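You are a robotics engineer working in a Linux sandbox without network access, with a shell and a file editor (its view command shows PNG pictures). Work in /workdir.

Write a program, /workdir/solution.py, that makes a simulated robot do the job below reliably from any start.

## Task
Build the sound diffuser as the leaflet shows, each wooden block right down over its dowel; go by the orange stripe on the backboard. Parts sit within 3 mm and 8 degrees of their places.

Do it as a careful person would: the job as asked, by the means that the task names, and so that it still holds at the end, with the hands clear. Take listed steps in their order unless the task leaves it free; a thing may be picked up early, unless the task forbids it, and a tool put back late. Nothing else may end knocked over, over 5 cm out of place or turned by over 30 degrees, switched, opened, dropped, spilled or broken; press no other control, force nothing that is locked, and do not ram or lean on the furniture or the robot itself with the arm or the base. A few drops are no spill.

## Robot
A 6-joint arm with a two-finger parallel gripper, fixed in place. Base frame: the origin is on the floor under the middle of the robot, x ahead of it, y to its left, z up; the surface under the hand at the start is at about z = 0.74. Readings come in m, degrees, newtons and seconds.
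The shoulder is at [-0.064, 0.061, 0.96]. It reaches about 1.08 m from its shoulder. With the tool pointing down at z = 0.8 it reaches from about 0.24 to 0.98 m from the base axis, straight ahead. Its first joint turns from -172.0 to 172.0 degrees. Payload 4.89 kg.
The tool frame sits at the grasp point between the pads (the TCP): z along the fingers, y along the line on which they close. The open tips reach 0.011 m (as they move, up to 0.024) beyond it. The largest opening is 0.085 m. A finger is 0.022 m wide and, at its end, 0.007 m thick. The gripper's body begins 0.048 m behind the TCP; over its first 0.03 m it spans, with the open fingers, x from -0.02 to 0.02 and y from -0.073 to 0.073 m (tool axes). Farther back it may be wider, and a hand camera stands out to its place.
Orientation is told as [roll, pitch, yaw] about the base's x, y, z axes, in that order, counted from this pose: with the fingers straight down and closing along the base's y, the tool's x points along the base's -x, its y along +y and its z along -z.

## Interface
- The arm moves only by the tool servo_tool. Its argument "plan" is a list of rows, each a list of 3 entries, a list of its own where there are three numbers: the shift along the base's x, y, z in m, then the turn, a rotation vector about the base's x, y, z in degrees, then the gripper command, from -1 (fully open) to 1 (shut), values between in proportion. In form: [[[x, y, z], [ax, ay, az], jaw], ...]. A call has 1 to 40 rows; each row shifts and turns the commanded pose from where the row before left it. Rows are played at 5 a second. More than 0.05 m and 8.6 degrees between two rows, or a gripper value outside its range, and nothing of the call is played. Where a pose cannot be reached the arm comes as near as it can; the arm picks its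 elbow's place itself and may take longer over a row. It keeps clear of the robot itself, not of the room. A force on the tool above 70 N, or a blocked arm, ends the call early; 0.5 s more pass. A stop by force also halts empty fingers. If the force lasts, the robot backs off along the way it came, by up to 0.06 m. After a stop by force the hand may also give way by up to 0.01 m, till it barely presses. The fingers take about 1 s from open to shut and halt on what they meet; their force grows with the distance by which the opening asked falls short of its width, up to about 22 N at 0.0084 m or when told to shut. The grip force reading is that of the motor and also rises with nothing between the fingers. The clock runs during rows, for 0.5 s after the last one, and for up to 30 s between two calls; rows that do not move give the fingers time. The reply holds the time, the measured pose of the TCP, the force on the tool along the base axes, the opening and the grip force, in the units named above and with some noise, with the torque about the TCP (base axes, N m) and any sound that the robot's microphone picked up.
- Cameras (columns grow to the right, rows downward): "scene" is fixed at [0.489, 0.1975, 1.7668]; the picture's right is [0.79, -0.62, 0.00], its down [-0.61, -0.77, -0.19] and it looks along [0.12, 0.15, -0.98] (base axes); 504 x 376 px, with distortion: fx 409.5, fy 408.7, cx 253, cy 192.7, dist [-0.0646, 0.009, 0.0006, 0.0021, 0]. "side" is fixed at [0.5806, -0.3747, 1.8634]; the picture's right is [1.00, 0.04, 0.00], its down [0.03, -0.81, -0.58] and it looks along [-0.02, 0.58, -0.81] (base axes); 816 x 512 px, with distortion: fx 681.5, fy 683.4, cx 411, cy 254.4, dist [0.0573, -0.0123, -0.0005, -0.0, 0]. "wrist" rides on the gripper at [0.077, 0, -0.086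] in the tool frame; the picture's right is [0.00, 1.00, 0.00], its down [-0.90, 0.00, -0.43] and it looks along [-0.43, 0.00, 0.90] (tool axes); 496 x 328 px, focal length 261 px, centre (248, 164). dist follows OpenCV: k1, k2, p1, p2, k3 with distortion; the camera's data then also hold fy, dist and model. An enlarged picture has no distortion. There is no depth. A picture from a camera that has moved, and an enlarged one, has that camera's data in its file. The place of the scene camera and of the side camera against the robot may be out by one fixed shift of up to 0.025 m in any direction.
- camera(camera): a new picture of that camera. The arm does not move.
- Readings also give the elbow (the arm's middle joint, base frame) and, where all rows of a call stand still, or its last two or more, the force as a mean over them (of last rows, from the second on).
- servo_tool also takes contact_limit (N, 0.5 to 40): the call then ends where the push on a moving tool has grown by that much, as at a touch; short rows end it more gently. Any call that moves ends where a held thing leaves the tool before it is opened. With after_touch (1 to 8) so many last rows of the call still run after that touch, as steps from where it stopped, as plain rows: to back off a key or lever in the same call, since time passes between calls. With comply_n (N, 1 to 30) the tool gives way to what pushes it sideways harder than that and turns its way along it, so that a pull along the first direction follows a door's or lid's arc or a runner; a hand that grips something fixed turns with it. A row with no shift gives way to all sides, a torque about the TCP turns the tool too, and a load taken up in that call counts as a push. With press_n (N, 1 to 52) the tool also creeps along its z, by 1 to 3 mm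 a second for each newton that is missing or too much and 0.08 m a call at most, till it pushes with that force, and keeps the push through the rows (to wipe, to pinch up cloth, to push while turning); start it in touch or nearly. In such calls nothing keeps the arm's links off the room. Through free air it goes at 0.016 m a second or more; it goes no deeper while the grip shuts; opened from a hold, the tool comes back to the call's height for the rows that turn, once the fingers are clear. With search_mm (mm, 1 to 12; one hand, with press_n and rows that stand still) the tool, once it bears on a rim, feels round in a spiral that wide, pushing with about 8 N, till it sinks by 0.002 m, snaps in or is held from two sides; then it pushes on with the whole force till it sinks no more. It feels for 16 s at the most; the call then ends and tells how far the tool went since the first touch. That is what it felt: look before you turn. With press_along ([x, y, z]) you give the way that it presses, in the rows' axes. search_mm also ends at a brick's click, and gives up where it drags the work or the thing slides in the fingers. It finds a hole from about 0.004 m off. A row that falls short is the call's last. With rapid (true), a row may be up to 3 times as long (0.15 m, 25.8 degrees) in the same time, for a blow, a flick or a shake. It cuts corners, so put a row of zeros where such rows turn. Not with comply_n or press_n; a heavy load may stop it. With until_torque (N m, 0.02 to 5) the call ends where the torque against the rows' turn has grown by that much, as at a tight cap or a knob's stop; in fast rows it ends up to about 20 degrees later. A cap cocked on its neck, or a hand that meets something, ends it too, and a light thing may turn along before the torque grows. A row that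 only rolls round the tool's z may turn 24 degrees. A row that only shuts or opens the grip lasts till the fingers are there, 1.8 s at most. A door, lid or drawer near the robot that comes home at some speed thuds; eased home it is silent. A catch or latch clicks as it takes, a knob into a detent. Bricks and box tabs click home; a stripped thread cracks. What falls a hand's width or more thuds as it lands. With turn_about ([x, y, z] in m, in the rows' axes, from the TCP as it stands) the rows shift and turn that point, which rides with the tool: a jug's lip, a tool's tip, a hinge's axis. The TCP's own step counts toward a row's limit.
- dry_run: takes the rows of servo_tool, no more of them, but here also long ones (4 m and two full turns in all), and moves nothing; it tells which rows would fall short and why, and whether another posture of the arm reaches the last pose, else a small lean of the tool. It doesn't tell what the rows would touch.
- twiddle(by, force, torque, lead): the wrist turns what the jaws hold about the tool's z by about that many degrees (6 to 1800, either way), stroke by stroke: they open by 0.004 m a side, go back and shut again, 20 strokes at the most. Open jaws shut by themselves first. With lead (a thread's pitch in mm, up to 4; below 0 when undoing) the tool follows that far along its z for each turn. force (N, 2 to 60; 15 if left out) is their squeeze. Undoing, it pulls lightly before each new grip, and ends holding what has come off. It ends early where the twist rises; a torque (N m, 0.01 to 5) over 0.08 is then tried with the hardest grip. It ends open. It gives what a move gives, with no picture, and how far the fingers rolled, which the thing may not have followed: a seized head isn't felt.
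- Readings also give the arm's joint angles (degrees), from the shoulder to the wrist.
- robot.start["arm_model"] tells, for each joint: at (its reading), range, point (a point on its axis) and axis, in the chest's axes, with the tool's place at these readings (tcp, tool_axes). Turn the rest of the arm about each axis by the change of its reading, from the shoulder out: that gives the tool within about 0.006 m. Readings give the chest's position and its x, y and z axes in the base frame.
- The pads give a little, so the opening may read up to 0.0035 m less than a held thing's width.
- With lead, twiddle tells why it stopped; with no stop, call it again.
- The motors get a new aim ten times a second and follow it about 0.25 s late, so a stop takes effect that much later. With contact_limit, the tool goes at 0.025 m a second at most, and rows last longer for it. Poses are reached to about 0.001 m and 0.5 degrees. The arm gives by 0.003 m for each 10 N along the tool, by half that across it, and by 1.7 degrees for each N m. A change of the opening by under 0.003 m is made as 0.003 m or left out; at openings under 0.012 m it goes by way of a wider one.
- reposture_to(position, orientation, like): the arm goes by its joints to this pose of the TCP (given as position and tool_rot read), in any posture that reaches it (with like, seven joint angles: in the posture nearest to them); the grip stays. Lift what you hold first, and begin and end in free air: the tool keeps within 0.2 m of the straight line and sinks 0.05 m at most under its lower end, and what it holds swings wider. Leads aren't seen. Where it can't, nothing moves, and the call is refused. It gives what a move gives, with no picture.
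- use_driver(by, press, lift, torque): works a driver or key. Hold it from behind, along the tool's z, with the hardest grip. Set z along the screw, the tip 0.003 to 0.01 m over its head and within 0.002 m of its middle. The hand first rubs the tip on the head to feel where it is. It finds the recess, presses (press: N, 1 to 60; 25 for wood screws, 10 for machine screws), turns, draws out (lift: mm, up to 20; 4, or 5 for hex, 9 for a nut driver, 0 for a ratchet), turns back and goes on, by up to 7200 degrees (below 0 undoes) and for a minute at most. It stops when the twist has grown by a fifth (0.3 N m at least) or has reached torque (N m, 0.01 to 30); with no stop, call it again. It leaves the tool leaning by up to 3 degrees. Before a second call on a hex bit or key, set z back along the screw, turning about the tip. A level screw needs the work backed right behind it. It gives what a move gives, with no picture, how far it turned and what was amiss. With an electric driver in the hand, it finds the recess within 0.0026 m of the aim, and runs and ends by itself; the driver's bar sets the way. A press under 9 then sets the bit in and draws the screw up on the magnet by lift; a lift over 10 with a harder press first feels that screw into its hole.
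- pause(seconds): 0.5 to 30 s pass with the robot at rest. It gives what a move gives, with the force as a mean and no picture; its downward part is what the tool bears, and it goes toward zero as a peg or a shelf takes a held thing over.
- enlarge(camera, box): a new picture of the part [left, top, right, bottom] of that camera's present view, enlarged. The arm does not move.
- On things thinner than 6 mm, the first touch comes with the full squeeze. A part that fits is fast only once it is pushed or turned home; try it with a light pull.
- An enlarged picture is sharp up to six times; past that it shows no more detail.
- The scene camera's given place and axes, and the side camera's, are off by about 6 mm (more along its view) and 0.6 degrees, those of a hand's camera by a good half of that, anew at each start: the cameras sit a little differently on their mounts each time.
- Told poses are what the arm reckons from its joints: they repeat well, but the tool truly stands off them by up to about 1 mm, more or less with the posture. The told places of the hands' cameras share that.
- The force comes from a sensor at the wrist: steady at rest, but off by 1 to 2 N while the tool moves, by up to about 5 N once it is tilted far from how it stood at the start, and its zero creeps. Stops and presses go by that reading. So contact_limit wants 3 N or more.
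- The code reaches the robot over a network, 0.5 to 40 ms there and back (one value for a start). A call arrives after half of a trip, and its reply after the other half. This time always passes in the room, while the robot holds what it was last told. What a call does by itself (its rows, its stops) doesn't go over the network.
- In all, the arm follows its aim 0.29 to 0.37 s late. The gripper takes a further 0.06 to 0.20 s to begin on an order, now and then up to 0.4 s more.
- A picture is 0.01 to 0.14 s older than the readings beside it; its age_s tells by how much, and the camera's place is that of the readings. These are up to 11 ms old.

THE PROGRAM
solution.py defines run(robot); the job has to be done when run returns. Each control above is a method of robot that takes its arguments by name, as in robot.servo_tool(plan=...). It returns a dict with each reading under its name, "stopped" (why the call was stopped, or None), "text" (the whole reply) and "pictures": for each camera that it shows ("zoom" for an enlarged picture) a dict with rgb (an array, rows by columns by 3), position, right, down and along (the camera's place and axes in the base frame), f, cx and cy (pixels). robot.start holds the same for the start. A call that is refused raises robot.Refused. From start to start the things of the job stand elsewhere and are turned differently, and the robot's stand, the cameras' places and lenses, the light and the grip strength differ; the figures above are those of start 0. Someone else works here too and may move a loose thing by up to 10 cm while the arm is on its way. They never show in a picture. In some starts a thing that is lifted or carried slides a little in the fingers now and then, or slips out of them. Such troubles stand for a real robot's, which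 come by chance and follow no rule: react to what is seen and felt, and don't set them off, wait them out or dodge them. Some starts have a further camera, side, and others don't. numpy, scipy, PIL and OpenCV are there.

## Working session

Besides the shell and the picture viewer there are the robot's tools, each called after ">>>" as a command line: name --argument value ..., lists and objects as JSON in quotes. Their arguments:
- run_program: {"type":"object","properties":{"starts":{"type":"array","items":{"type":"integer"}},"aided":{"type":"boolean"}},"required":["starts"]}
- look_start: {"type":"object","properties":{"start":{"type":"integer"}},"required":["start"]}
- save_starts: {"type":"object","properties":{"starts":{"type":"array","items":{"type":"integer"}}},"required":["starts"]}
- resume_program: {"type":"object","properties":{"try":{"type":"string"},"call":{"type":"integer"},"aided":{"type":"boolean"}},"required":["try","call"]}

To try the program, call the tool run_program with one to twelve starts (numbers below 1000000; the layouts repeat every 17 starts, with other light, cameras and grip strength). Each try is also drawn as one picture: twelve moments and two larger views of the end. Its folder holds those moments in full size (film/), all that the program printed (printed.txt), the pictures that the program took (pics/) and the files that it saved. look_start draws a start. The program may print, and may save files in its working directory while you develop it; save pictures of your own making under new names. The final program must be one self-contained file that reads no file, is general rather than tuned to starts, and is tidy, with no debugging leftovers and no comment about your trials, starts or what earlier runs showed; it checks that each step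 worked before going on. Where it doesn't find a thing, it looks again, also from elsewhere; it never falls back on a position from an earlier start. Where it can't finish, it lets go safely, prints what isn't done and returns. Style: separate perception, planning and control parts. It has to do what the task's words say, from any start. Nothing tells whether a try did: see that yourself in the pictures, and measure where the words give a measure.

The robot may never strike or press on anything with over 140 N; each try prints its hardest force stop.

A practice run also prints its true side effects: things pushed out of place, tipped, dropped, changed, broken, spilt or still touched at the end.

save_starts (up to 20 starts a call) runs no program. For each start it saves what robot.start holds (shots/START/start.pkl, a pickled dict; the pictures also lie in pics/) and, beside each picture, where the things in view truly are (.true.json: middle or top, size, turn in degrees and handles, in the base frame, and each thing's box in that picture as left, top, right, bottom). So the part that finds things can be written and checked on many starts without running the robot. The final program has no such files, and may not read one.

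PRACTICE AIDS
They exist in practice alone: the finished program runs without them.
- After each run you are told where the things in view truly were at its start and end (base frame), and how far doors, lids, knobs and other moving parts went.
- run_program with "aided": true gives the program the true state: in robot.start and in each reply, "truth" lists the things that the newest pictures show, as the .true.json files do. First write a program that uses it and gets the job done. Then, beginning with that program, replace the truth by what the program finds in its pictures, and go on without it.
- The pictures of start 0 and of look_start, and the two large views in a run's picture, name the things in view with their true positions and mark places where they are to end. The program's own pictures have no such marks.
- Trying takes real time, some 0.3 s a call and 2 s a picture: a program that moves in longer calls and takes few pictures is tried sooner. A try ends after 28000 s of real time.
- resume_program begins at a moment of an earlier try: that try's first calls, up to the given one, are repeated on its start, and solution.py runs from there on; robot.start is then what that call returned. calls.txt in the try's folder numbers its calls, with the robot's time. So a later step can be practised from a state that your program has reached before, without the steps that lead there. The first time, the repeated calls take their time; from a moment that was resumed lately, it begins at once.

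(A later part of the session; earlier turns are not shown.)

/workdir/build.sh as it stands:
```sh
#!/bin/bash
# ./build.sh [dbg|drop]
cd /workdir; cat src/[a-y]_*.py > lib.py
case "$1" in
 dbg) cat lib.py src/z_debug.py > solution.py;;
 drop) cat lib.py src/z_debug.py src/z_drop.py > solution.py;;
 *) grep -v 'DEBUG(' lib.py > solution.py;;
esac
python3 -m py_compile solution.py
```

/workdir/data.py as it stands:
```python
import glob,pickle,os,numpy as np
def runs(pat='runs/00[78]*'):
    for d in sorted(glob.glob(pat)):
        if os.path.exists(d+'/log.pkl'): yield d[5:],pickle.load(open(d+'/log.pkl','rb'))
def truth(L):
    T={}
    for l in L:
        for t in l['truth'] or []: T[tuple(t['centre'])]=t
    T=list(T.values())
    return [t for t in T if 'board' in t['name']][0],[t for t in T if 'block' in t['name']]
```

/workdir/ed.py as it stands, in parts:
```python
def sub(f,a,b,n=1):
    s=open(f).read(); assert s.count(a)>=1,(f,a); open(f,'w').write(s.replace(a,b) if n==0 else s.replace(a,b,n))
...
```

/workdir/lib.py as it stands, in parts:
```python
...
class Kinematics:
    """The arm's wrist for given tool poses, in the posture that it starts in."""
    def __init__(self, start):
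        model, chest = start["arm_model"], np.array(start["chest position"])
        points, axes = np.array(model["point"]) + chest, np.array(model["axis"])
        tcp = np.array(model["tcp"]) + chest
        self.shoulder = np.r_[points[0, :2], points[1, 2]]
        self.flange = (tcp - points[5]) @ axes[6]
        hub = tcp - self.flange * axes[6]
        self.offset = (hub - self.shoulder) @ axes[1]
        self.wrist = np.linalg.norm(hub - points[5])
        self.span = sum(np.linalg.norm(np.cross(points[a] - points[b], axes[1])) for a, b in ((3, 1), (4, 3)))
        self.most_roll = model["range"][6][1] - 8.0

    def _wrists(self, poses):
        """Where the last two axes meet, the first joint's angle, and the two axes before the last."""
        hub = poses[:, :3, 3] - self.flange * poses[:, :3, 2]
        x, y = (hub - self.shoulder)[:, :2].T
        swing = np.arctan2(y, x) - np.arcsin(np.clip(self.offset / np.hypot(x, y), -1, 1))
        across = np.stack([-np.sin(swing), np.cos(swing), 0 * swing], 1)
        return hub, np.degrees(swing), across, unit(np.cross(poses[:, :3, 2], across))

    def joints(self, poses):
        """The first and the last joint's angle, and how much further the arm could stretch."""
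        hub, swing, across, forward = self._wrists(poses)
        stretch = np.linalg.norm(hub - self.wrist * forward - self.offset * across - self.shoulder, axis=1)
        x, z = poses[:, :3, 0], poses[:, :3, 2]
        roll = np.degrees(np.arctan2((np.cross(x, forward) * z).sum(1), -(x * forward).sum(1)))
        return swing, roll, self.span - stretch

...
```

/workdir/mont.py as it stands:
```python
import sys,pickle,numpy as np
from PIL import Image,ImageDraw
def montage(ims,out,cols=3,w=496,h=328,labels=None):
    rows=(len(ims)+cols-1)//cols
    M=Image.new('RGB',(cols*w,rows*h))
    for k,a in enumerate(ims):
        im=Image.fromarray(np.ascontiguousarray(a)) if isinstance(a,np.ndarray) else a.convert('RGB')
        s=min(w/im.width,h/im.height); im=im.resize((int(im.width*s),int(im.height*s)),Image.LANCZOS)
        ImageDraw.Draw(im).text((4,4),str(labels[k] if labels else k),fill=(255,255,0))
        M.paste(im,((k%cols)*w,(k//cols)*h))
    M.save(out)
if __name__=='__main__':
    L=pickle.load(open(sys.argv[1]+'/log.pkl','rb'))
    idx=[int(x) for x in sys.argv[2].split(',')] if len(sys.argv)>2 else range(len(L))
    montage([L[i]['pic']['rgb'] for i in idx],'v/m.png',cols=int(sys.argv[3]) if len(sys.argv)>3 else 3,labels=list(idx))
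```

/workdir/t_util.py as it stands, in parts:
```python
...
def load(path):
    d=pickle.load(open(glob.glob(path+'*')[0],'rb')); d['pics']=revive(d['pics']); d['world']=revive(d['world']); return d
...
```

```bash
cd /workdir && cat src/h_control.py src/f_eyes.py src/z_debug.py src/z_drop.py
```

```text
# ======================================================================================
# Control
# ======================================================================================

ARM_GIVE = 0.0003  # for each newton


class Setback(Exception):
    """Something is not as believed; the robot has to look again."""


class Hand:
    """Moves the tool and the fingers, and keeps the last readings."""

    def __init__(self, robot):
        self.robot = robot
        self._note(robot.start)
        self.jaw = 1.0 - 2.0 * min(self.opening / FULL_OPENING, 1.0)
        self.span = SIDE  # of the block that the fingers last shut on

    def _note(self, reply):
        self.pose = tool_pose(reply)
        self.opening = reply["width"]
        self.force = np.array(reply["contact_force"])
        self.stopped = reply["stopped"]

    def _play(self, rows, **options):
        self._note(self.robot.servo_tool(plan=rows, **options))

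    def _rows(self, count, shift=np.zeros(3), rotation=np.zeros(3)):
        return [[(shift / count).tolist(), (rotation / count).tolist(), self.jaw]] * count

    @property
    def height(self):
        return self.pose[2, 3]

    @property
    def grips_block(self):
        return self.jaw > 0.9 and abs(self.opening - self.span) < 0.004

    def follow(self, waypoints, step, **options):
        """Moves through the waypoints. Tells whether the tool got to the last one."""
        rows, last = [], self.pose
        for pose in waypoints:
            shift, rotation = pose[:3, 3] - last[:3, 3], turn_vector(pose[:3, :3] @ last[:3, :3].T)
            count = int(max(np.linalg.norm(shift) / step, np.linalg.norm(rotation) / 8.0)) + 1
            rows += self._rows(count, shift, rotation)
            last = pose
        rows += self._rows(2)
        for first in range(0, len(rows), 40):
            self._play(rows[first:first + 40], **options)
            if self.stopped:
                return False
        DEBUG("residual", (self.pose - last)[:3, 3] * 1000, turn_vector(self.pose[:3, :3] @ last[:3, :3].T), options)
        return is_near(self.pose, last, 0.005, 3.0)

    def move(self, waypoints, step=0.03):
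        """Moves through free air; any stop is a setback."""
        if not self.follow(waypoints, step):
            lost = self.jaw > 0.9 and not self.grips_block
            raise Setback("the block has left the fingers" if lost else "the arm didn't get where it should")

    def feel(self, waypoints, limit, step=0.002):
        """Moves slowly and stops at a touch. Tells whether the tool got to the last waypoint."""
        return self.follow(waypoints, step, contact_limit=limit)

    def press_down(self, force):
        """Presses for a moment, then takes most of the load off again."""
        self._play(self._rows(8), press_n=force, press_along=[0.0, 0.0, -1.0])
        self._play(self._rows(2, UP * ARM_GIVE * max(self.force[2] - 2.0, 0.0)) + self._rows(2))

    def set_opening(self, opening):
        jaw = 1.0 - 2.0 * opening / FULL_OPENING
        if abs(jaw - self.jaw) > 0.01:
            self.jaw = jaw
            self._play(self._rows(4))

    def grip(self, span):
        """Shuts the fingers, giving them more time if they lag. Tells whether they hold a block of that span."""
        self.span = span
        self.set_opening(0.0)
        DEBUG("grip", self.opening)
        if not self.grips_block:
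            self._play(self._rows(5))
            DEBUG("grip again", self.opening)
        return self.grips_block


# ======================================================================================
# Perception: taking pictures and keeping the beliefs up to date
# ======================================================================================

BOARD_FOUND, BOARD_STAYS = 0.47, 0.38  # merits: of a new place, and of the old one where none is better


def tool_pose(reply):
    axes = Rotation.from_euler("xyz", reply["tool_rot"], degrees=True).as_matrix()
    return make_pose(reply["position"], axes @ FINGERS_DOWN)


class Eyes:
    """Takes pictures from where the arm stands and works them into the world."""

    def __init__(self, robot, hand, world):
        self.robot, self.hand, self.world = robot, hand, world
        self.rng = np.random.default_rng(0)
        self.lens = Picture(robot.start["pictures"]["wrist"]).moved(inverse(tool_pose(robot.start)))
        self.room_cameras = [name for name in robot.start["pictures"] if name != "wrist"]
        self.mount, self.cast = np.eye(4), np.zeros(2)

    def room_picture(self, camera):
        return Picture(self.robot.camera(camera=camera)["pictures"][camera])

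    def zoom_box(self, points):
        size = self.lens.size
        pixels = self.lens.moved(self.hand.pose).project(points)[0].clip(0, size)
        half = size / 2 * np.clip((np.ptp(pixels, axis=0) / size).max(), 0.25, 1.0)
        middle = np.clip((pixels.min(0) + pixels.max(0)) / 2, half, size - half)
        return [int(value) for value in np.r_[np.ceil(middle - half), np.floor(middle + half)]]

    def picture(self, box=None, held_hides=True):
        """A picture of the wrist camera, enlarged round a box if one is given."""
        if box is None:
            shot = self.robot.camera(camera="wrist")["pictures"]["wrist"]
        else:
            shot = self.robot.enlarge(camera="wrist", box=self.zoom_box(box.corners()))["pictures"]["zoom"]
        near = [part.grown(0.0005) for part in finger_boxes(round(self.hand.opening, 3))]
        if held_hides and self.world.held:
            near.append(self.world.held.box.grown(0.002))
        picture = Picture(shot, [part.moved(self.hand.pose) for part in near], self.cast)
        picture.pose = picture.pose @ self.mount
        return picture

    def guess_board(self, picture, least_merit=0.25):
        """A first pose of the backboard from any one picture, or None; it gives a first cast, too."""
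        pose, merit, cast = spot_board(picture, self.rng)
        DEBUG("guess", pose if pose is None else pose[:3, 3], merit, cast)
        if merit < least_merit:
            return None
        self.cast = cast
        return pose

    def calibrate(self, pictures):
        """Finds the backboard in each picture, and from that the camera's mount and cast."""
        fits = []
        for picture in pictures:
            pose, merit = search_board([picture], {}, self.world.board, 0.02, 4, self.rng, height_known=False)
            DEBUG("calib", merit)
            if merit > BOARD_FOUND:
                fits.append((picture, pose))
        if len(fits) < max(4, len(pictures) - 2):
            return False
        mount, board, miss = fit_mount(*zip(*fits))
        DEBUG("mount", mount, board, miss)
        if miss > 0.6:
            return False
        self.mount, self.world.board = self.mount @ mount, board
        self.cast = self.cast + colour_cast(pictures, board)
        return True

    def update_board(self, pictures, spread=0.0):
        """Follows the backboard, searching within a spread if it has moved. Tells if it shows."""
        world = self.world
        screens = [block.box for block in world.loose]
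        pose, merit = track_board(pictures, world.seated, world.board, screens)
        for reach, swing in ((0.012, 6.0), (0.13, 45.0), (0.13, 180.0)):
            if merit < BOARD_FOUND and reach <= spread:
                other = search_board(pictures[:4], world.seated, world.board, reach, swing, self.rng, screens)
                pose, merit = max((pose, merit), other, key=lambda fit: fit[1])
        DEBUG("board", pose, merit)
        if merit < (BOARD_STAYS if is_near(pose, world.board, 0.0015, 1.0) else BOARD_FOUND):
            return False
        world.board = pose
        return True

    def update_held(self):
        """Measures how the block sits in the fingers, looking more widely if need be. Tells if it shows there."""
        world, to_tool = self.world, inverse(self.hand.pose)
        screens = [box.moved(to_tool) for box in world.screens()]
        for reach in (0.012, 0.03):
            picture = self.picture(world.held.box.grown(reach).moved(self.hand.pose), held_hides=False)
            held, merit = fit_held(world.held, picture.moved(to_tool), screens, reach)
            DEBUG("held", held, merit, picture.moved(to_tool), screens)
            if merit > SURE:
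                break
        if merit > UNLIKELY:
            world.held = held
        return merit > UNLIKELY

    def update_block(self, block):
        """Measures one loose block from close by. Tells if it is still there."""
        pictures, screens = [self.picture(block.box.grown(0.015))], self.world.screens(but=block)
        found, merit = track_block(block, pictures, screens, stiffness=(0.5,) * 6)
        DEBUG("block", block, found, merit)
        if merit < LIKELY:
            self.forget(block)
            return False
        block.pose = levelled(found.pose)
        self.find_hole(block, pictures)
        return True

    def forget(self, block):
        self.world.loose.remove(block)
        self.world.vacated.append(block.pose)

    def find_hole(self, block, pictures):
        """Turns a block's frame so that its foot is the end with the hole, if the pictures tell."""
        evidence = hole_side(block, pictures, self.world.screens(but=block))
        if abs(evidence) > 5:
            block.hole_known = True
            if evidence < 0:
                block.pose = block.pose @ UPSIDE_DOWN

    def all_in_place(self, picture):
        """Whether each loose block that the picture should show is there."""
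        for block in self.world.loose:
            if picture.shows(block.centre[None])[0]:
                screens = self.world.screens(but=block)
                merit, shown = rate_block(block, [picture], screens)
                if shown > 0.6 and merit < UNLIKELY and track_block(block, [picture], screens)[1] < LIKELY:
                    DEBUG("gone", block, merit, shown)
                    self.forget(block)
                    return False
        return True

    def check_seated(self, cells, pictures):
        """Counts blocks that the pictures show off their seats as loose again. Tells if all sit well.

        While a block is missing, it may be lying on a seated one and hiding it.
        """
        world, count = self.world, len(self.world.seated)
        nothing_hides = not any(map(world.missing, KINDS))
        for cell in cells:
            seat, screens = world.seat(cell), world.screens(but=cell)
            found, merit = track_block(seat, pictures, screens, stiffness=(0.2,) * 6)
            shown = rate_block(seat, pictures, screens)[1]
            DEBUG("seated", cell, found, merit, shown)
            if shown > 0.5 and merit > LIKELY and not sits_well(found, seat):
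                world.unseat(cell).pose = found.pose
            elif shown > 0.5 and merit < ABSENT and nothing_hides:
                del world.seated[cell]
        return len(world.seated) == count

    def find_missing(self, pictures):
        """Looks for the blocks that aren't accounted for. Tells if it found any.

        One may have come down right over its own dowel.
        """
        world = self.world
        found = find_blocks(pictures, world, self.rng) if any(map(world.missing, KINDS)) else []
        for block in found:
            seats = [cell for cell in world.open_cells(block.kind) if sits_well(block, world.seat(cell))]
            if seats:
                world.seated[seats[0]] = block.kind
            else:
                world.loose.append(block)
        return bool(found)

    def take_stock(self, pictures):
        """Checks each known block against the pictures and looks for the missing ones."""
        world = self.world
        for block in list(world.loose):
            found, merit = track_block(block, pictures, world.screens(but=block))
            if merit > LIKELY:
                block.pose = found.pose
            else:
                world.loose.remove(block)
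        world.suspects = []
        found_some = self.find_missing(pictures)
        if not self.check_seated(list(world.seated), pictures) or found_some:
            self.find_missing(pictures)
        for block in world.loose:
            block.pose = levelled(track_block(block, pictures, world.screens(but=block))[0].pose)
            self.find_hole(block, pictures)


# ---------------- debug (not in the final program) ----------------
import pickle, time, sys
np.set_printoptions(precision=2, suppress=True, linewidth=220)
_LOG = open("dbg.txt", "w"); _J = {}; _N = {"calls": 0, "dump": 0}; _RECENT = []
def _p(*a): print(f"[{_N['calls']}]", *a, file=_LOG, flush=True)
def _strip(p):
    q = copy.copy(p); q.rgb = p.rgb.astype(np.uint8); q._maps = {}; return q
_HELD = []
def _plain(o):
    if isinstance(o, (Box, Block, World, Picture)): return (type(o).__name__, {k: _plain(v) for k, v in vars(o).items() if k != "suspects"})
    if isinstance(o, list): return [_plain(v) for v in o]
    return o
def _dump(tag, pics):
    _N["dump"] += 1
    plain = _plain
    if _N["dump"] > 24: return
    j = _J["job"]
    pickle.dump(dict(pics=plain([_strip(p) for p in pics]), world=plain(j.world), tool=j.hand.pose, truth=_J.get("all"), start=_J["start"]), open(f"d{_N['dump']:02d}_{tag}.pkl", "wb"))
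    _p("dump", _N["dump"], tag)
def _near(block):
    T = [t for t in _J.get("all", []) if "block" in t["name"]]
    if not T: return ""
    t = min(T, key=lambda t: np.linalg.norm(block.centre - t["centre"]))
    return f"err{(block.centre - t['centre']) * 1000} tilt{t.get('tilt', 0)}"
def DEBUG(tag, *a):
    j = _J["job"]; w = j.world
    if tag == "seed": _p(f"seed {a[0]} {a[1]*1000} v{a[2]:.2f} m{a[4]:.2f} tilt{a[3].tilt:.0f}", _near(a[3]))
    elif tag == "hole":
        if a[4] > 0.07: _p(f"hole {a[0].kind} tilt{a[0].tilt:.0f} end{a[1]} facing{a[2]:.2f} size{a[3]:.1f} darker{a[4]:.2f}")
    elif tag == "residual":
        if np.linalg.norm(a[0]) > 2.2: _p("residual", *a)
    elif tag == "calib": _p(f"calib {a[0]:.2f}")
    elif tag == "mount": _p("mount", a[0][:3, 3] * 1000, turn_vector(a[0][:3, :3]), "board", a[1][:3, 3] * 1000, f"{heading(a[1][:3,0]):.2f} miss {a[2]:.2f}")
    elif tag == "board": _p(f"board m{a[1]:.2f} moved", (a[0] - w.board)[:2, 3] * 1000, f"{wrap(heading(a[0][:3,0]) - heading(w.board[:3,0])):.2f}")
    elif tag == "held":
        _HELD.append((_N["calls"], w.held.kind, w.held.pose, a[0].pose, a[1], _plain(_strip(a[2])), _plain(a[3]))) if len(_HELD) < 120 else 0
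        _p(f"held m{a[1]:.2f}", a[0].centre * 1000, turn_vector(a[0].pose[:3, :3] @ FINGERS_DOWN), "change", (a[0].centre - w.held.centre) * 1000)
    elif tag == "block": _p(f"block m{a[2]:.2f} change", (a[1].centre - a[0].centre) * 1000, turn_vector(a[1].pose[:3, :3] @ a[0].pose[:3, :3].T))
    elif tag == "gone": _p("gone", a[0].kind, a[0].centre, a[1:], _near(a[0]))
    elif tag == "seated": _p("seated", a[0], f"m{a[2]:.2f} shown{a[3]:.2f}", np.array(misfit(a[1], w.seat(a[0]))) * [1000, 1000, 1, 1])
    elif tag == "plan":
        g = a[0]
        _p("plan none" if g is None else f"PLAN {g.block.kind} {g.block.centre*1000} tilt{g.block.tilt:.0f} pitch{angle_between(g.held.pose[:3,2], -UP):.0f} open{g.opening} cost{a[1]:.1f} cpu{time.process_time():.0f}")
    elif tag == "leaflet": _p("leaflet", [(r and (round(r.doubt, 2), "".join(r.plan[c][0] for c in CELLS))) for r in a])
    elif tag == "survey":
        _p("survey: missing", [w.missing(k) for k in KINDS], "mat", w.mat.half * 2000, f"{heading(w.mat.pose[:3,0]):.0f} cpu{time.process_time():.0f}")
        for b in w.loose:
            if _near(b) and len(w.seated) == 0 or b.tilt > 3: _p("   ", b.kind, b.centre * 1000, f"tilt{b.tilt:.0f}", _near(b))
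        _dump("survey", a[0])
    elif tag == "lineup": _p("lineup", a[0].mean(0) * 1000, f"max {np.abs(a[0][:, :2]).max()*1000:.2f}")
    elif tag in ("lowered", "pressed"): _p(tag, f"{a[0]*1000:.1f}", j.hand.force)
    else: _p(tag, *a)
class _Spy:
    def __init__(s, r):
        s._r = r; s.start = r.start; s.Refused = r.Refused
        if "wrist" not in s.start.get("pictures", {}):
            s.start = dict(r.start); s.start["pictures"] = {c: r.camera(camera=c)["pictures"][c] for c in ("scene", "wrist")}
            s.start.setdefault("arm_model", RESUME_MODEL)
        _J["start"] = {k: v for k, v in s.start.items() if k != "pictures"}
    def __getattr__(s, name):
        f = getattr(s._r, name)
        def call(**k):
            r = f(**k); _N["calls"] += 1; _J["text"] = r.get("text")
            if r.get("truth"):
                old = [t for t in _J.get("all", []) if all(np.linalg.norm(np.subtract(t["centre"], u["centre"])) > 0.02 for u in r["truth"])]
                _J["all"] = r["truth"] + old
            if r.get("stopped"): _p("STOPPED", r["stopped"].replace("the force on the tool changed by as much as was asked; the commanded pose now lies on the row's line, as far along as the tool got", "contact")[:150], r["position"], r["contact_force"], r["torque"], r["width"])
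            return r
        return call
_init, _picture, _sinit, _run = Job.__init__, Eyes.picture, Setback.__init__, run
def _i(s, robot): _J["job"] = s; _init(s, robot)
def _pic(s, *a, **k):
    p = _picture(s, *a, **k); _RECENT.append(p); del _RECENT[:-4]; return p
def _s(s, text): _sinit(s, text); _p("SETBACK", text); _dump("setback", _RECENT)
Job.__init__, Eyes.picture, Setback.__init__ = _i, _pic, _s
def run(robot):
    try: _run(_Spy(robot))
    finally: pickle.dump(_HELD, open("held.pkl", "wb")); _p(f"END cpu{time.process_time():.0f}")

_DROP = np.random.default_rng(int(time.time() * 1000) % 2**32); _carry, _play = Job.carry_over, Hand._play
def _c(s, tool):
    if _DROP.random() < 0.3 and _N.setdefault("drops", 0) < 6:
        _N["drops"] += 1
        def play(h, rows, **k):
            Hand._play = _play
            n = int(_DROP.integers(len(rows) // 2 if _DROP.random() < 0.6 else 1, max(len(rows) - 3, 2))); n = min(n, 33); h.jaw = 1 - 2 * (h.span + 0.011) / 0.085
            _p("FORCED DROP", s.world.held.kind, n, len(rows))
            _play(h, rows[:n] + [[r[0], r[1], h.jaw] for r in rows[n:n + 3]] + h._rows(4))
            raise Setback("dropped on purpose")
        Hand._play = play
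    _carry(s, tool)
Job.carry_over = _c
```

```bash
cd /workdir && cat src/a_geometry.py src/e_blocks.py
```

```text
"""Builds the sound diffuser: reads the leaflet's plan and sets each block over its dowel.

Parts: known sizes, geometry, perception, planning, control and the job itself.
Lengths are in metres, angles in degrees, poses are 4 x 4 matrices in the base frame.
"""
import contextlib
import copy
import functools
import itertools
from dataclasses import dataclass, field

import cv2
import numpy as np
from scipy.optimize import least_squares
from scipy.spatial.transform import Rotation

# ======================================================================================
# Known sizes
# ======================================================================================

KINDS = ("cream", "orange", "teal", "brown")  # in the order of the leaflet's steps
HEIGHT = {"cream": 0.025, "orange": 0.050, "teal": 0.075, "brown": 0.100}
SIDE = 0.038
HOLE_RADIUS = 0.0045

# The backboard's frame lies in its top face, amid the dowels, with the stripe toward -y.
PITCH = 0.040
DOWEL_RADIUS, DOWEL_HEIGHT, DOWEL_CHAMFER = 0.004, 0.012, 0.001
SLAB_LOW, SLAB_HIGH = (-0.092, -0.100, -0.018), (0.092, 0.092, 0.0)
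STRIPE_LOW, STRIPE_HIGH = (-0.0859, -0.0967, 0.0), (0.0859, -0.087, 0.0004)
CELLS = tuple(itertools.product(range(4), range(4)))  # (column, row from the stripe)
MAT_THICKNESS = 0.011
MAT_RIM = 0.009
PLAN_SCALE = 0.533  # of the leaflet's view from above
SHEET_LOW, SHEET_HIGH = (-0.344, -0.074, -0.030), (0.092, 0.240, 0.003)  # round that view
TABLE_Z = 0.74

CAMERA_PLACE = np.array([0.077, 0.0, -0.086])  # the wrist camera in the tool frame
CAMERA_SIGHT = np.array([-0.26, 0.0, 0.966])  # amid the part of its view that the fingers leave free
FULL_OPENING = 0.085


# ======================================================================================
# Geometry
# ======================================================================================

UP = np.array([0.0, 0.0, 1.0])
FINGERS_DOWN = np.diag([-1.0, 1.0, -1.0])
CORNERS = np.array(list(itertools.product((-1.0, 1.0), repeat=3)))


def unit(vectors):
    return vectors / (np.linalg.norm(vectors, axis=-1, keepdims=True) + 1e-12)


def turn(vector):
    """Rotation matrices of rotation vectors."""
    return Rotation.from_rotvec(vector, degrees=True).as_matrix()


def turn_vector(matrix):
    return Rotation.from_matrix(matrix).as_rotvec(degrees=True)


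def angle_between(a, b):
    return float(np.degrees(np.arccos(np.clip(unit(a) @ unit(b), -1, 1))))


def heading(vector):
    return float(np.degrees(np.arctan2(vector[1], vector[0])))


def level_direction(angle):
    return np.array([np.cos(np.radians(angle)), np.sin(np.radians(angle)), 0.0])


def wrap(angle, period=360.0):
    return (angle + period / 2) % period - period / 2


def make_pose(position=(0, 0, 0), axes=np.eye(3)):
    pose = np.eye(4)
    pose[:3, :3], pose[:3, 3] = axes, position
    return pose


def inverse(pose):
    return make_pose(-pose[:3, :3].T @ pose[:3, 3], pose[:3, :3].T)


def carry(pose, points):
    """Points of the pose's own frame, told in the outer frame."""
    return np.asarray(points) @ pose[:3, :3].T + pose[:3, 3]


def shifted(pose, shift):
    return make_pose(pose[:3, 3] + shift, pose[:3, :3])


def nudged(pose, shift, rotation):
    """The pose shifted, and turned about its own origin, both in the outer axes."""
    return make_pose(pose[:3, 3] + shift, turn(rotation) @ pose[:3, :3])


def squared(pose, direction):
    """The pose turned by the least that brings one of its axes onto a direction."""
    axis = max(np.r_[pose[:3, :3].T, -pose[:3, :3].T], key=lambda axis: axis @ direction)
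    return nudged(pose, 0.0, unit(np.cross(axis, direction)) * angle_between(axis, direction))


def distance(a, b):
    return float(np.linalg.norm(a[:3, 3] - b[:3, 3]))


def is_near(a, b, shift, angle):
    return distance(a, b) < shift and np.linalg.norm(turn_vector(a[:3, :3] @ b[:3, :3].T)) < angle


def tool_axes(yaw, pitch=0.0, roll=0.0):
    return Rotation.from_euler("ZYX", [yaw, pitch, roll], degrees=True).as_matrix() @ FINGERS_DOWN


@dataclass
class Box:
    pose: np.ndarray
    half: np.ndarray

    @staticmethod
    def between(low, high):
        low, high = np.array(low, float), np.array(high, float)
        return Box(make_pose((low + high) / 2), np.abs(high - low) / 2)

    def moved(self, pose):
        return Box(pose @ self.pose, self.half)

    def grown(self, margin):
        return Box(self.pose, self.half + margin)

    def corners(self):
        return carry(self.pose, CORNERS * self.half)

    def entry(self, origin, rays):
        """For rays from one origin: the multiple of each at which it enters the box."""
        start = carry(inverse(self.pose), origin)
        local = rays @ self.pose[:3, :3]
        local[np.abs(local) < 1e-9] = 1e-9
        middle, spread = -start / local, self.half / np.abs(local)
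        enter, leave = (middle - spread).max(-1), (middle + spread).min(-1)
        return np.where((enter < leave) & (leave > 0), enter, np.inf)


def gaps(poses, halves, obstacles):
    """Least gap between the boxes (poses, halves) and each obstacle, by separating axes."""
    other_poses = np.array([box.pose for box in obstacles])
    other_halves = np.array([box.half for box in obstacles])
    offsets = poses[:, None, :3, 3] - other_poses[None, :, :3, 3]
    outside = np.abs(np.einsum("nmi,mij->nmj", offsets, other_poses[:, :3, :3])) - other_halves
    gap = np.linalg.norm(np.maximum(outside, 0), axis=2) - np.linalg.norm(halves, axis=1)[:, None]
    n, m = np.nonzero(gap < 0.03)
    mine, theirs = poses[n, :3, :3], other_poses[m, :3, :3]
    a, b = mine.transpose(0, 2, 1), theirs.transpose(0, 2, 1)
    crossed = np.cross(a[:, :, None], b[:, None]).reshape(-1, 9, 3)
    axes = np.concatenate([a, b, crossed], axis=1)
    sound = np.linalg.norm(axes, axis=2) > 1e-3
    axes = unit(axes)
    apart = (np.abs(axes @ offsets[n, m][:, :, None]) - np.abs(axes @ mine) @ halves[n][:, :, None]
             - np.abs(axes @ theirs) @ other_halves[m][:, :, None])[..., 0]
    gap[n, m] = np.maximum(gap[n, m], np.where(sound, apart, -np.inf).max(1, initial=-np.inf))
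    return gap.min(0)


def tip_reach(opening):
    """How far the finger tips stand beyond the TCP."""
    return float(np.interp(opening, [0.0, 0.038, 0.056, 0.085], [0.024, 0.0225, 0.0195, 0.011]))


@functools.lru_cache(maxsize=None)
def finger_boxes(opening):
    """Pads first, then the links behind them, in the tool frame."""
    tip, inner = tip_reach(opening), opening / 2
    parts = [(0.011, inner, inner + 0.0075, 0.0, 0.038),
             (0.008, inner + 0.007, inner + 0.0145, 0.006, 0.040),
             (0.014, inner, inner + 0.035, 0.038, 0.058),
             (0.019, inner, max(0.066, inner + 0.035), 0.054, 0.082),
             (0.020, inner - 0.010, 0.076, 0.080, 0.112)]
    return [Box.between((-x, side * y0, tip - back), (x, side * y1, tip - front))
            for x, y0, y1, front, back in parts for side in (-1, 1)]


@functools.lru_cache(maxsize=None)
def hand_boxes(opening):
    """Fingers, palm, body, plug and camera, in the tool frame."""
    return finger_boxes(opening) + [
        Box.between((-0.019, -0.030, -0.090), (0.019, 0.030, tip_reach(opening) - 0.046)),
        Box.between((-0.039, -0.039, -0.200), (0.039, 0.039, -0.088)),
        Box.between((-0.058, -0.016, -0.130), (-0.033, 0.016, -0.086)),
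        Box.between((0.039, -0.015, -0.125), (0.101, 0.015, -0.084))]


def block_half(kind):
    return np.array([SIDE, SIDE, HEIGHT[kind]]) / 2


def cell_place(cell):
    return np.array([(cell[0] - 1.5) * PITCH, (cell[1] - 1.5) * PITCH, 0.0])


def seat_pose(cell, kind):
    """A block right down over its dowel, in the backboard's frame."""
    return make_pose(cell_place(cell) + UP * HEIGHT[kind] / 2)


@dataclass(eq=False)
class Block:
    """The frame lies in the block's middle; the hole is in the face toward -z."""
    kind: str
    pose: np.ndarray
    hole_known: bool = False

    def moved(self, pose):
        return Block(self.kind, pose @ self.pose, self.hole_known)

    @property
    def box(self):
        return Box(self.pose, block_half(self.kind))

    @property
    def centre(self):
        return self.pose[:3, 3]

    @property
    def foot(self):
        return carry(self.pose, -UP * HEIGHT[self.kind] / 2)

    @property
    def tilt(self):
        return angle_between(self.pose[:3, 2], UP)

    @property
    def span(self):
        """The width between the pads, of a block that is told in the tool frame."""
        return HEIGHT[self.kind] if abs(self.pose[1, 2]) > 0.7 else SIDE


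@dataclass
class World:
    """What the robot believes about the things on the table."""
    board: np.ndarray = None
    plan: dict = field(default_factory=dict)  # the kind that belongs in each cell
    seated: dict = field(default_factory=dict)  # the kind that is in each filled cell
    loose: list = field(default_factory=list)
    vacated: list = field(default_factory=list)  # poses at which a close look showed no block
    suspects: list = field(default_factory=list)  # fits that were too poor, each behind its merit
    held: Block = None  # in the tool frame
    leaflet: Box = None
    mat: Box = None

    @property
    def mat_z(self):
        return self.board[2, 3] + SLAB_LOW[2]

    @property
    def table_z(self):
        return self.mat_z - MAT_THICKNESS

    def open_cells(self, kind):
        return [cell for cell in CELLS if self.plan[cell] == kind and cell not in self.seated]

    def missing(self, kind):
        """How many blocks of a kind are not accounted for."""
        at_hand = self.loose + [self.held] * (self.held is not None)
        return max(0, len(self.open_cells(kind)) - sum(block.kind == kind for block in at_hand))

    def seat(self, cell):
        return Block(self.plan[cell], self.board @ seat_pose(cell, self.plan[cell]))

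    def unseat(self, cell):
        """Counts a seated block as a loose one."""
        self.loose.append(self.seat(cell))
        del self.seated[cell]
        return self.loose[-1]

    def slab(self):
        return Box.between(SLAB_LOW, SLAB_HIGH).moved(self.board)

    def block_boxes(self, but=None):
        """All loose and seated blocks, but for one block or one cell."""
        return ([block.box for block in self.loose if block is not but]
                + [self.seat(cell).box for cell in self.seated if cell != but])

    def screens(self, but=None):
        """What may hide a block."""
        return self.block_boxes(but) + [self.slab()] + [self.leaflet] * (self.leaflet is not None)

    def table(self):
        return Box.between((-2, -2, 0), (2, 2, self.table_z))

    def dowels(self, but=None):
        half = np.array([DOWEL_RADIUS, DOWEL_RADIUS, DOWEL_HEIGHT / 2])
        return [Box(self.board @ make_pose(cell_place(cell) + UP * half[2]), half)
                for cell in CELLS if cell not in self.seated and cell != but]

    def obstacles(self, but=None):
        return self.screens(but) + self.dowels(but) + [self.table()] + [self.mat] * (self.mat is not None)

    def is_over_board(self, point):
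        return bool((np.abs(carry(inverse(self.board), point)[:2]) < SLAB_HIGH[0]).all())

    def is_behind_leaflet(self, point):
        return bool(np.isfinite(self.leaflet.entry(point, UP[None])[0]))

    def floors(self, point):
        """Heights on which a block near a point may rest."""
        if not self.is_over_board(point):
            return [self.mat_z, self.table_z]
        tops = [0.0, DOWEL_HEIGHT] + sorted({HEIGHT[kind] for kind in self.seated.values()})
        return [self.mat_z] + [self.board[2, 3] + top for top in tops]


# ======================================================================================
# Perception: the blocks
# ======================================================================================

SURE, LIKELY, UNLIKELY, ABSENT = 0.60, 0.42, 0.25, 0.15  # merits of a fit
ON_ITS_SIDE = turn([90.0, 0.0, 0.0])
UPSIDE_DOWN = make_pose(axes=turn([0.0, 180.0, 0.0]))
BETWEEN_PADS = (1e-3, 2.0, 1e-3, 2.0, 1e-3, 2.0)


def showing(pictures, point):
    return [picture for picture in pictures if picture.contains(picture.project(point)[0], -10)]


def rate_block(block, pictures, screens):
    """The merit of a block's pose, and how many full views of it the pictures add up to."""
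    matcher = Matcher(block_model(block.kind, 0.006), showing(pictures, block.centre), screens)
    edges, colour, shown = (float(value[0]) for value in matcher.rate(block.pose[None], 0.0012))
    return edges * (0.15 + 0.85 * colour), shown


def track_block(block, pictures, screens, stiffness=(0.05,) * 6):
    """The block drawn onto the pictures, with its merit."""
    pose = refine(block_model(block.kind, 0.004), block.pose, showing(pictures, block.centre),
                  screens, stiffness=stiffness)
    found = Block(block.kind, pose)
    merit, shown = rate_block(found, pictures, screens)
    return found, merit * min(1.0, shown / 0.3)


def levelled(pose):
    """A block that nearly rests on a face does rest on it."""
    flat = squared(pose, UP)
    return flat if is_near(flat, pose, 0.001, 3.5) else pose


def hole_side(block, pictures, screens):
    """Above 0 where the pictures have the hole at the block's foot, below 0 where at its head."""
    ring = np.array([level_direction(angle) for angle in range(0, 360, 30)])
    spots = np.concatenate([ring * HOLE_RADIUS * 0.6, ring * HOLE_RADIUS * 2.2])
    evidence = 0.0
    for picture, end in itertools.product(pictures, (-1, 1)):
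        points = carry(block.pose, spots + end * UP * HEIGHT[block.kind] / 2)
        facing = end * block.pose[:3, 2] @ unit(picture.position - points[0])
        size = 2 * HOLE_RADIUS * picture.scale_at(points[0]) * facing
        if facing > 0.3 and size > 2.5 and picture.shows(points, screens).all():
            light = lookup(picture.brightness(), picture.project(points)[0])
            darker = np.median(light[len(ring):]) - np.percentile(light[:len(ring)], 35)
            DEBUG("hole", block, end, facing, size, darker)
            evidence -= end * min(size, 12.0) * np.clip((darker - 0.22) / 0.12, -1, 3)
    return evidence


def resting_poses(kind, seed, floors, count, rng):
    """Poses round a seed in which a block stands or lies flat on one of the floors."""
    poses = np.repeat(make_pose(seed)[None], count, 0)
    lying = np.arange(count) % 2 == 1
    poses[lying, :3, :3] = ON_ITS_SIDE
    poses[:, :3, :3] = turn(rng.uniform(0, 180, (count, 1)) * UP) @ poses[:, :3, :3]
    poses[:, :2, 3] += rng.normal(0, 0.010, (count, 2))
    poses[:, 2, 3] = rng.choice(floors, count) + np.where(lying, SIDE, HEIGHT[kind]) / 2
    return poses


def tumbled_poses(seed, count, rng):
    poses = np.repeat(make_pose(seed)[None], count, 0)
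    poses[:, :3, :3] = Rotation.from_quat(rng.normal(size=(count, 4))).as_matrix()
    poses[:, :3, 3] += rng.normal(0, 0.008, (count, 3))
    return poses


def fit_block(kind, seed, pictures, screens, floors, rng):
    """The best block of a kind round a seed, with its merit: first at rest, then in any pose."""
    nearest = sorted(showing(pictures, seed), key=lambda picture: -picture.scale_at(seed))
    matcher = Matcher(block_model(kind, 0.02), nearest[:5], screens)
    resting = matcher.search(resting_poses(kind, seed, floors, 1200, rng), np.array([1, 1, 0, 0, 0, 2000]),
                             (0.005, 0.004, 0.003, 0.002, 0.0015), rng, 300, 30)
    best = track_block(Block(kind, resting[0]), pictures, screens)
    for poses in (resting, tumbled_poses(seed, 2500, rng)):
        if 0.12 < best[1] < SURE:
            pose = matcher.search(poses, np.array([1, 1, 1, 2000, 2000, 2000]),
                                  (0.005, 0.005, 0.004, 0.004, 0.003, 0.002, 0.0015), rng, 500, 40)[0]
            pose = pose if pose[2, 2] > 0 else pose @ UPSIDE_DOWN
            best = max(best, track_block(Block(kind, pose), pictures, screens), key=lambda fit: fit[1])
    return best


def silhouettes(picture, boxes):
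    mask = np.zeros(picture.rgb.shape[:2], np.float32)
    for box in boxes:
        outline, depth = picture.project(box.corners())
        if depth.min() > 0.05:
            cv2.fillConvexPoly(mask, cv2.convexHull(outline.astype(np.int32)), 1.0)
    return mask


class Votes:
    """For points of space: how far the pictures agree on a block's colour there."""

    def __init__(self, pictures, points, screens):
        self.points = points
        self.views = []
        for picture in pictures:
            pixels, depth = picture.project(points)
            seen = picture.open_to_view(picture.depth_map(screens), pixels, depth)
            if seen.any():
                self.views.append((picture, seen, pixels[seen], picture.scale_at(points[seen].mean(0))))
        self.counts = sum(seen.astype(np.float32) for _, seen, _, _ in self.views)

    def cast(self, kind, known):
        """The tally for a kind, leaving out what the known blocks explain."""
        total = np.zeros(len(self.points), np.float32)
        for picture, seen, pixels, scale in self.views:
            likeness = picture.colour(kind)
            if kind == "cream":  # the table top is much like it, but darker and yellower
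                light = picture.brightness()
                lighter = np.clip((light - box_blurred(light, 0.11 * scale)) / 0.15, 0, 1)
                likeness = picture.colour("cream top") * lighter
            for name in KINDS:
                covered = silhouettes(picture, [block.box.grown(0.002) for block in known if block.kind == name])
                likeness = likeness * (1 - covered * (1.0 if name == kind else picture.colour(name)))
            blob = box_blurred(likeness, 0.026 * scale) - 0.7 * box_blurred(likeness, 0.11 * scale)
            total[seen] += lookup(blob, pixels)
        return total / (self.counts + 1.0)


def is_credible(block, merit, world, others):
    """Whether a fit is a block: in the open, inside nothing and, unless it is sure, borne by something."""
    solid = world.block_boxes() + [world.slab(), world.table()] + others
    gap = gaps(block.pose[None], block.box.half[None], solid + world.dowels())
    if gap[:len(solid)].min() < -0.006 or world.is_behind_leaflet(block.centre):
        return False
    borne = gap.min() < 0.004 or block.box.corners()[:, 2].min() < world.mat_z + 0.004
    vacated = any(distance(block.pose, pose) < 0.015 for pose in world.vacated)
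    return merit > SURE or (merit > LIKELY and borne and not vacated)


def find_blocks(pictures, world, rng):
    """Looks round the backboard for the blocks that are not accounted for."""
    grid = level_grid(world.board[:3, 3] * [1, 1, 0], 0.6, 0.008).reshape(-1, 3)
    levels = world.mat_z + np.array([0.004, 0.018, 0.035, 0.055, 0.08, 0.11, 0.14])
    points = np.concatenate([grid + UP * level for level in levels])
    votes = Votes(pictures, points, world.screens())
    known, found = world.loose + [world.seat(cell) for cell in world.seated], []
    for kind in reversed(KINDS):
        wanted, fits, tally = world.missing(kind), [], None
        hope = np.ones(len(points))
        for _ in range(wanted + 14):
            if sum(merit > SURE for _, merit in fits) >= wanted:
                break
            new = found + [block for block, _ in fits]
            if tally is None:
                tally = votes.cast(kind, known + new)
            best = np.argmax(hope * tally)
            if hope[best] * tally[best] < 0.06:
                break
            boxes = [block.box for block in new]
            screens = world.screens() + boxes
            block, merit = fit_block(kind, points[best], pictures, screens, world.floors(points[best]), rng)
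            merit *= min(1.0, rate_block(block, pictures, screens)[1] / 1.2)
            DEBUG("seed", kind, points[best], tally[best], block, merit)
            apart = np.linalg.norm((points - points[best]) * [1, 1, 0.6], axis=1)
            hope[apart < 0.024] = 0.0
            if is_credible(block, merit, world, boxes):
                fits.append((block, merit))
                tally = None
            else:
                hope[apart < 0.09] *= 0.75
                world.suspects.append((merit, block))
        found += [block for block, _ in sorted(fits, key=lambda fit: -fit[1])[:wanted]]
    return found


def between_pads(pose):
    """A held block's pose with only the freedoms that the pads leave: x, z and the pitch."""
    closing = np.array([0.0, 1.0, 0.0])
    return shifted(squared(pose, closing), -closing * pose[1, 3])


def slid_poses(pose, reach):
    """Where a held block may have got to by sliding and swinging between the pads."""
    pads = UP * (tip_reach(SIDE) - 0.008)
    slides = itertools.product(np.arange(-reach, reach + 0.001, 0.002), [0.0], np.arange(-0.004, reach + 0.005, 0.002))
    swings = turn(np.arange(-36.0, 37.0, 4.0)[:, None] * [0, 1, 0])
    return np.array([make_pose(pads + swing @ (pose[:3, 3] - pads) + slide, swing @ pose[:3, :3])
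                     for slide, swing in itertools.product(slides, swings)])


def fit_held(held, picture, screens, reach):
    """The block in the fingers, within a reach of where it was, and its merit; all in the tool frame.

    In the hand's shade its colour counts little, and the greater a change, the better it has to fit.
    """
    model = block_model(held.kind, 0.004)
    matcher = Matcher(model, [picture], screens)

    def merits(poses, tolerance):
        edges, colour, shown = matcher.rate(poses, tolerance)
        shift = np.linalg.norm(poses[:, :3, 3] - held.centre, axis=1)
        swing = np.linalg.norm(poses[:, :3, 2] - held.pose[:3, 2], axis=1)
        return edges * np.minimum(1.0, 0.7 + colour) * np.minimum(1.0, shown / 0.3) - 4.0 * shift - 0.15 * swing

    def fitted(pose, windows):
        pose = refine(model, between_pads(pose), [picture], screens, windows, BETWEEN_PADS)
        return Block(held.kind, pose), float(merits(pose[None], 0.0008)[0])

    fits = [fitted(held.pose, windows) for windows in (NARROW_WINDOWS, WIDE_WINDOWS)]
    if max(merit for _, merit in fits) < 0.8:
        seeds = slid_poses(between_pads(held.pose), reach)
        fits += [fitted(pose, WIDE_WINDOWS[2:]) for pose in seeds[np.argsort(-merits(seeds, 0.0015))[:8]]]
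    return max(fits, key=lambda fit: fit[1])


def misfit(block, seat):
    """How far a block is from a seat: sideways, upward, in its turn and in its tilt."""
    own = inverse(seat.pose) @ block.pose
    return (float(np.hypot(*own[:2, 3])), float(own[2, 3]),
            abs(wrap(heading(own[:3, 0]), 90.0)), angle_between(own[:3, 2], UP))


def sits_well(block, seat):
    aside, up, turned, tilted = misfit(block, seat)
    return aside < 0.0025 and abs(up) < 0.004 and turned < 3.5 and tilted < 5.0
def DEBUG(*a): pass
```

```bash
cd /workdir && cat ed.py t_util.py resume.sh && python3 - <<'E'
import pickle, numpy as np
d, start = pickle.load(open('runs/027_start79/dry.pkl','rb'))
print(len(d)); 
from collections import Counter
import re
print(Counter(re.sub(r'[-\d.]+','#',t)[:200] for p,t in d).most_common(10))
print(start['arm_model'])
E
```

```text
def sub(f,a,b,n=1):
    s=open(f).read(); assert s.count(a)>=1,(f,a); open(f,'w').write(s.replace(a,b) if n==0 else s.replace(a,b,n))
def swap(f,start,end,new):
    s=open(f).read(); i=s.index(start); j=s.index(end,i) if end else len(s); open(f,'w').write(s[:i]+new+s[j:])
A,B,C,D,E_,F,G,H,I,Z=[f'src/{x}.py' for x in('a_geometry','b_vision','c_find','d_leaflet','e_blocks','f_eyes','g_planning','h_control','i_job','z_debug')]
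from lib import *
from data import *
from mont import montage
np.set_printoptions(precision=2,suppress=True,linewidth=200)
def true_board(b): 
    R=turn([0,0,b['yaw']]); return make_pose(np.array([*b['centre'][:2],0.769])+R@[0,0.004,0],R)
def kind_of(t): return KINDS[int(round(t['size'][2]/0.025))-1]
def mkpic(l,mount=np.eye(4),cast=(0,0)):
    tool=make_pose(l['p'],l['R'])
    p=Picture(l['pic'],[b.grown(0.001).moved(tool) for b in finger_boxes(l['width'])] if l['cam']=='wrist' else [],cast)
    if l['cam']=='wrist': p.pose=p.pose@mount
    return p
def draw(p,boxes,scale=1,col=(0,255,0),im=None):
    if im is None: im=cv2.resize(np.clip(p.rgb,0,255).astype(np.uint8),None,fx=scale,fy=scale,interpolation=cv2.INTER_CUBIC)
    for b in boxes:
        u,d=p.project(b.corners()); u=u*scale-0.5
        if d.min()<0.01: continue
        eye=carry(inverse(b.pose),p.position)
        for i in range(8):
            for j in range(i):
                df=CORNERS[i]!=CORNERS[j]
                if df.sum()==1 and ((eye*CORNERS[i]>b.half)&~df).any():
                    cv2.line(im,tuple(int(v) for v in np.clip(u[i]*16,-1e6,1e6)),tuple(int(v) for v in np.clip(u[j]*16,-1e6,1e6)),col,1,cv2.LINE_AA,4)
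    return im
CAL=pickle.load(open('cal.pkl','rb'))
def revive(o):
    if isinstance(o,tuple) and len(o)==2 and isinstance(o[0],str) and o[0] in('Box','Block','World','Picture'):
        c=globals()[o[0]]; x=c.__new__(c); x.__dict__.update({k:revive(v) for k,v in o[1].items()})
        if o[0]=='World': x.suspects=[]
        if o[0]=='Picture': x.rgb=x.rgb.astype(np.float32)
        return x
    if isinstance(o,list): return [revive(v) for v in o]
    return o
def load(path):
    d=pickle.load(open(glob.glob(path+'*')[0],'rb')); d['pics']=revive(d['pics']); d['world']=revive(d['world']); return d
def show(d,idx=None,cols=3,out='v/m.png'):
    w=d['world']; ims=[]
    idx=range(len(d['pics'])) if idx is None else idx
    for i in idx:
        p=d['pics'][i]; im=draw(p,w.block_boxes()+[w.slab()]+([w.mat] if w.mat else [])+([w.leaflet] if w.leaflet else [])+([w.held.box.moved(d['tool'])] if w.held else []))
        ims.append(im)
    montage(ims,out,cols=cols,labels=list(idx))
#!/bin/bash
# ./resume.sh START : dbg build that can be resumed
./build.sh dbg; python3 -c "
import pickle; print('RESUME_MODEL =', pickle.load(open('shots/$1/start.pkl','rb'))['arm_model'])" >> solution.py
260
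[('every row is in reach', 235), ("would fall short: row #, #, #, #, # (row #: the arm would meet the robot's body; short by # m and # degrees; another posture of the arm reaches the last pose)", 5), ("would fall short: row #, # (row #: the arm would meet the robot's body; short by # m and # degrees; no clear posture reaches the last pose from here; it does with the tool turned by [#, #, #] degrees ", 5), ("would fall short: row #, #, #, # (row #: the arm would meet the robot's body; short by # m and # degrees; another posture of the arm reaches the last pose)", 4), ("would fall short: row #, #, #, # (row #: the arm would meet the robot's body; short by # m and # degrees; no clear posture reaches the last pose from here; it does with the tool turned by [#, #, #] de", 4), ("would fall short: row #, #, # (row #: the arm would meet the robot's body; short by # m and # degrees; no clear posture reaches the last pose from here; it does with the tool turned by [#, #, #] degre", 3), ("would fall short: row #, #, # (row #: the arm would meet the robot's body; short by # m and # degrees; another posture of the arm reaches the last pose)", 2), ("would fall short: row #, #, #, #, # (row #: the arm would meet the robot's body; short by # m and # degrees; no clear posture reaches the last pose from here; it does with the tool turned by [#, #, #]", 1), ("would fall short: row # (row #: the arm would meet the robot's body; short by # m and # degrees; no clear posture reaches the last pose from here; it does with the tool turned by [#, #, #] degrees abo", 1)]
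{'at': [56.92, 1.2, 0.0, 109.37, 110.55, 90.0, 56.91], 'range': [[-170.0, 170.0], [-95.0, 112.0], [0.0, 0.0], [2.0, 164.0], [-66.0, 273.0], [-170.0, 170.0], [-175.0, 175.0]], 'point': [[0.06, 0.0, 0.0], [-0.0556, 0.0753, 0.0], [-0.0556, 0.0753, 0.0], [0.059, 0.0113, 0.4249], [0.2593, 0.3188, 0.2872], [0.1529, 0.3881, 0.2872], [0.2074, 0.4719, 0.1871]], 'axis': [[0.0, 0.0, 1.0], [-0.8379, 0.5457, 0.0], [0.0, 0.0, 0.0], [-0.8379, 0.5457, 0.0], [0.8379, -0.5457, 0.0], [-0.5458, -0.8379, 0.0003], [-0.0001, -0.0003, -1.0]], 'slides': [False, False, False, False, False, False, False], 'tcp': [0.2074, 0.4718, 0.0451], 'tool_axes': [[-1.0, -0.0002, 0.0001], [-0.0002, 1.0, -0.0003], [-0.0001, -0.0003, -1.0]]}
```

```bash
cd /workdir && python3 - <<'E'
from t_util import *
d, start = pickle.load(open('runs/027_start79/dry.pkl','rb'))
K=Kinematics(start)
P=np.array([p for p,t in d]); bad=np.array(['every row' not in t for p,t in d])
hub,swing,across,fw=K._wrists(P)
W1=hub-K.wrist*fw-K.offset*across-K.shoulder
out=np.stack([np.cos(np.radians(swing)),np.sin(np.radians(swing)),0*swing],1)
r=(W1*out).sum(1); z=W1[:,2]
_,roll,spare=K.joints(P)
L1,L2=0.425,0.392
D=np.hypot(r,z); 
sh=90-np.degrees(np.arctan2(z,r)+np.arccos(np.clip((L1**2+D**2-L2**2)/(2*L1*D),-1,1)))
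hr=((hub-K.shoulder)*out).sum(1)
import matplotlib; matplotlib.use('Agg'); import matplotlib.pyplot as plt
f,a=plt.subplots(1,3,figsize=(18,6))
a[0].scatter(r,z,c=np.where(bad,'r','g')); a[0].set_xlabel('W1 r'); a[0].set_ylabel('W1 z')
a[1].scatter(sh,spare,c=np.where(bad,'r','g')); a[1].set_xlabel('shoulder'); a[1].set_ylabel('spare')
a[2].scatter(swing,sh,c=np.where(bad,'r','g')); a[2].set_xlabel('swing'); a[2].set_ylabel('shoulder')
plt.savefig('v/dry.png',dpi=70)
for i in np.argsort(sh)[:60]: print(bad[i], f"sh{sh[i]:.1f} spare{spare[i]:.3f} r{r[i]:.3f} z{z[i]:.3f} swing{swing[i]:.0f} hr{hr[i]:.3f}", P[i][:3,3])
print([ (round(sh[i],1),round(spare[i],3)) for i in np.nonzero(bad)[0]])
E
```

```text
Traceback (most recent call last):
  File "<stdin>", line 14, in <module>
ModuleNotFoundError: No module named 'matplotlib'
```

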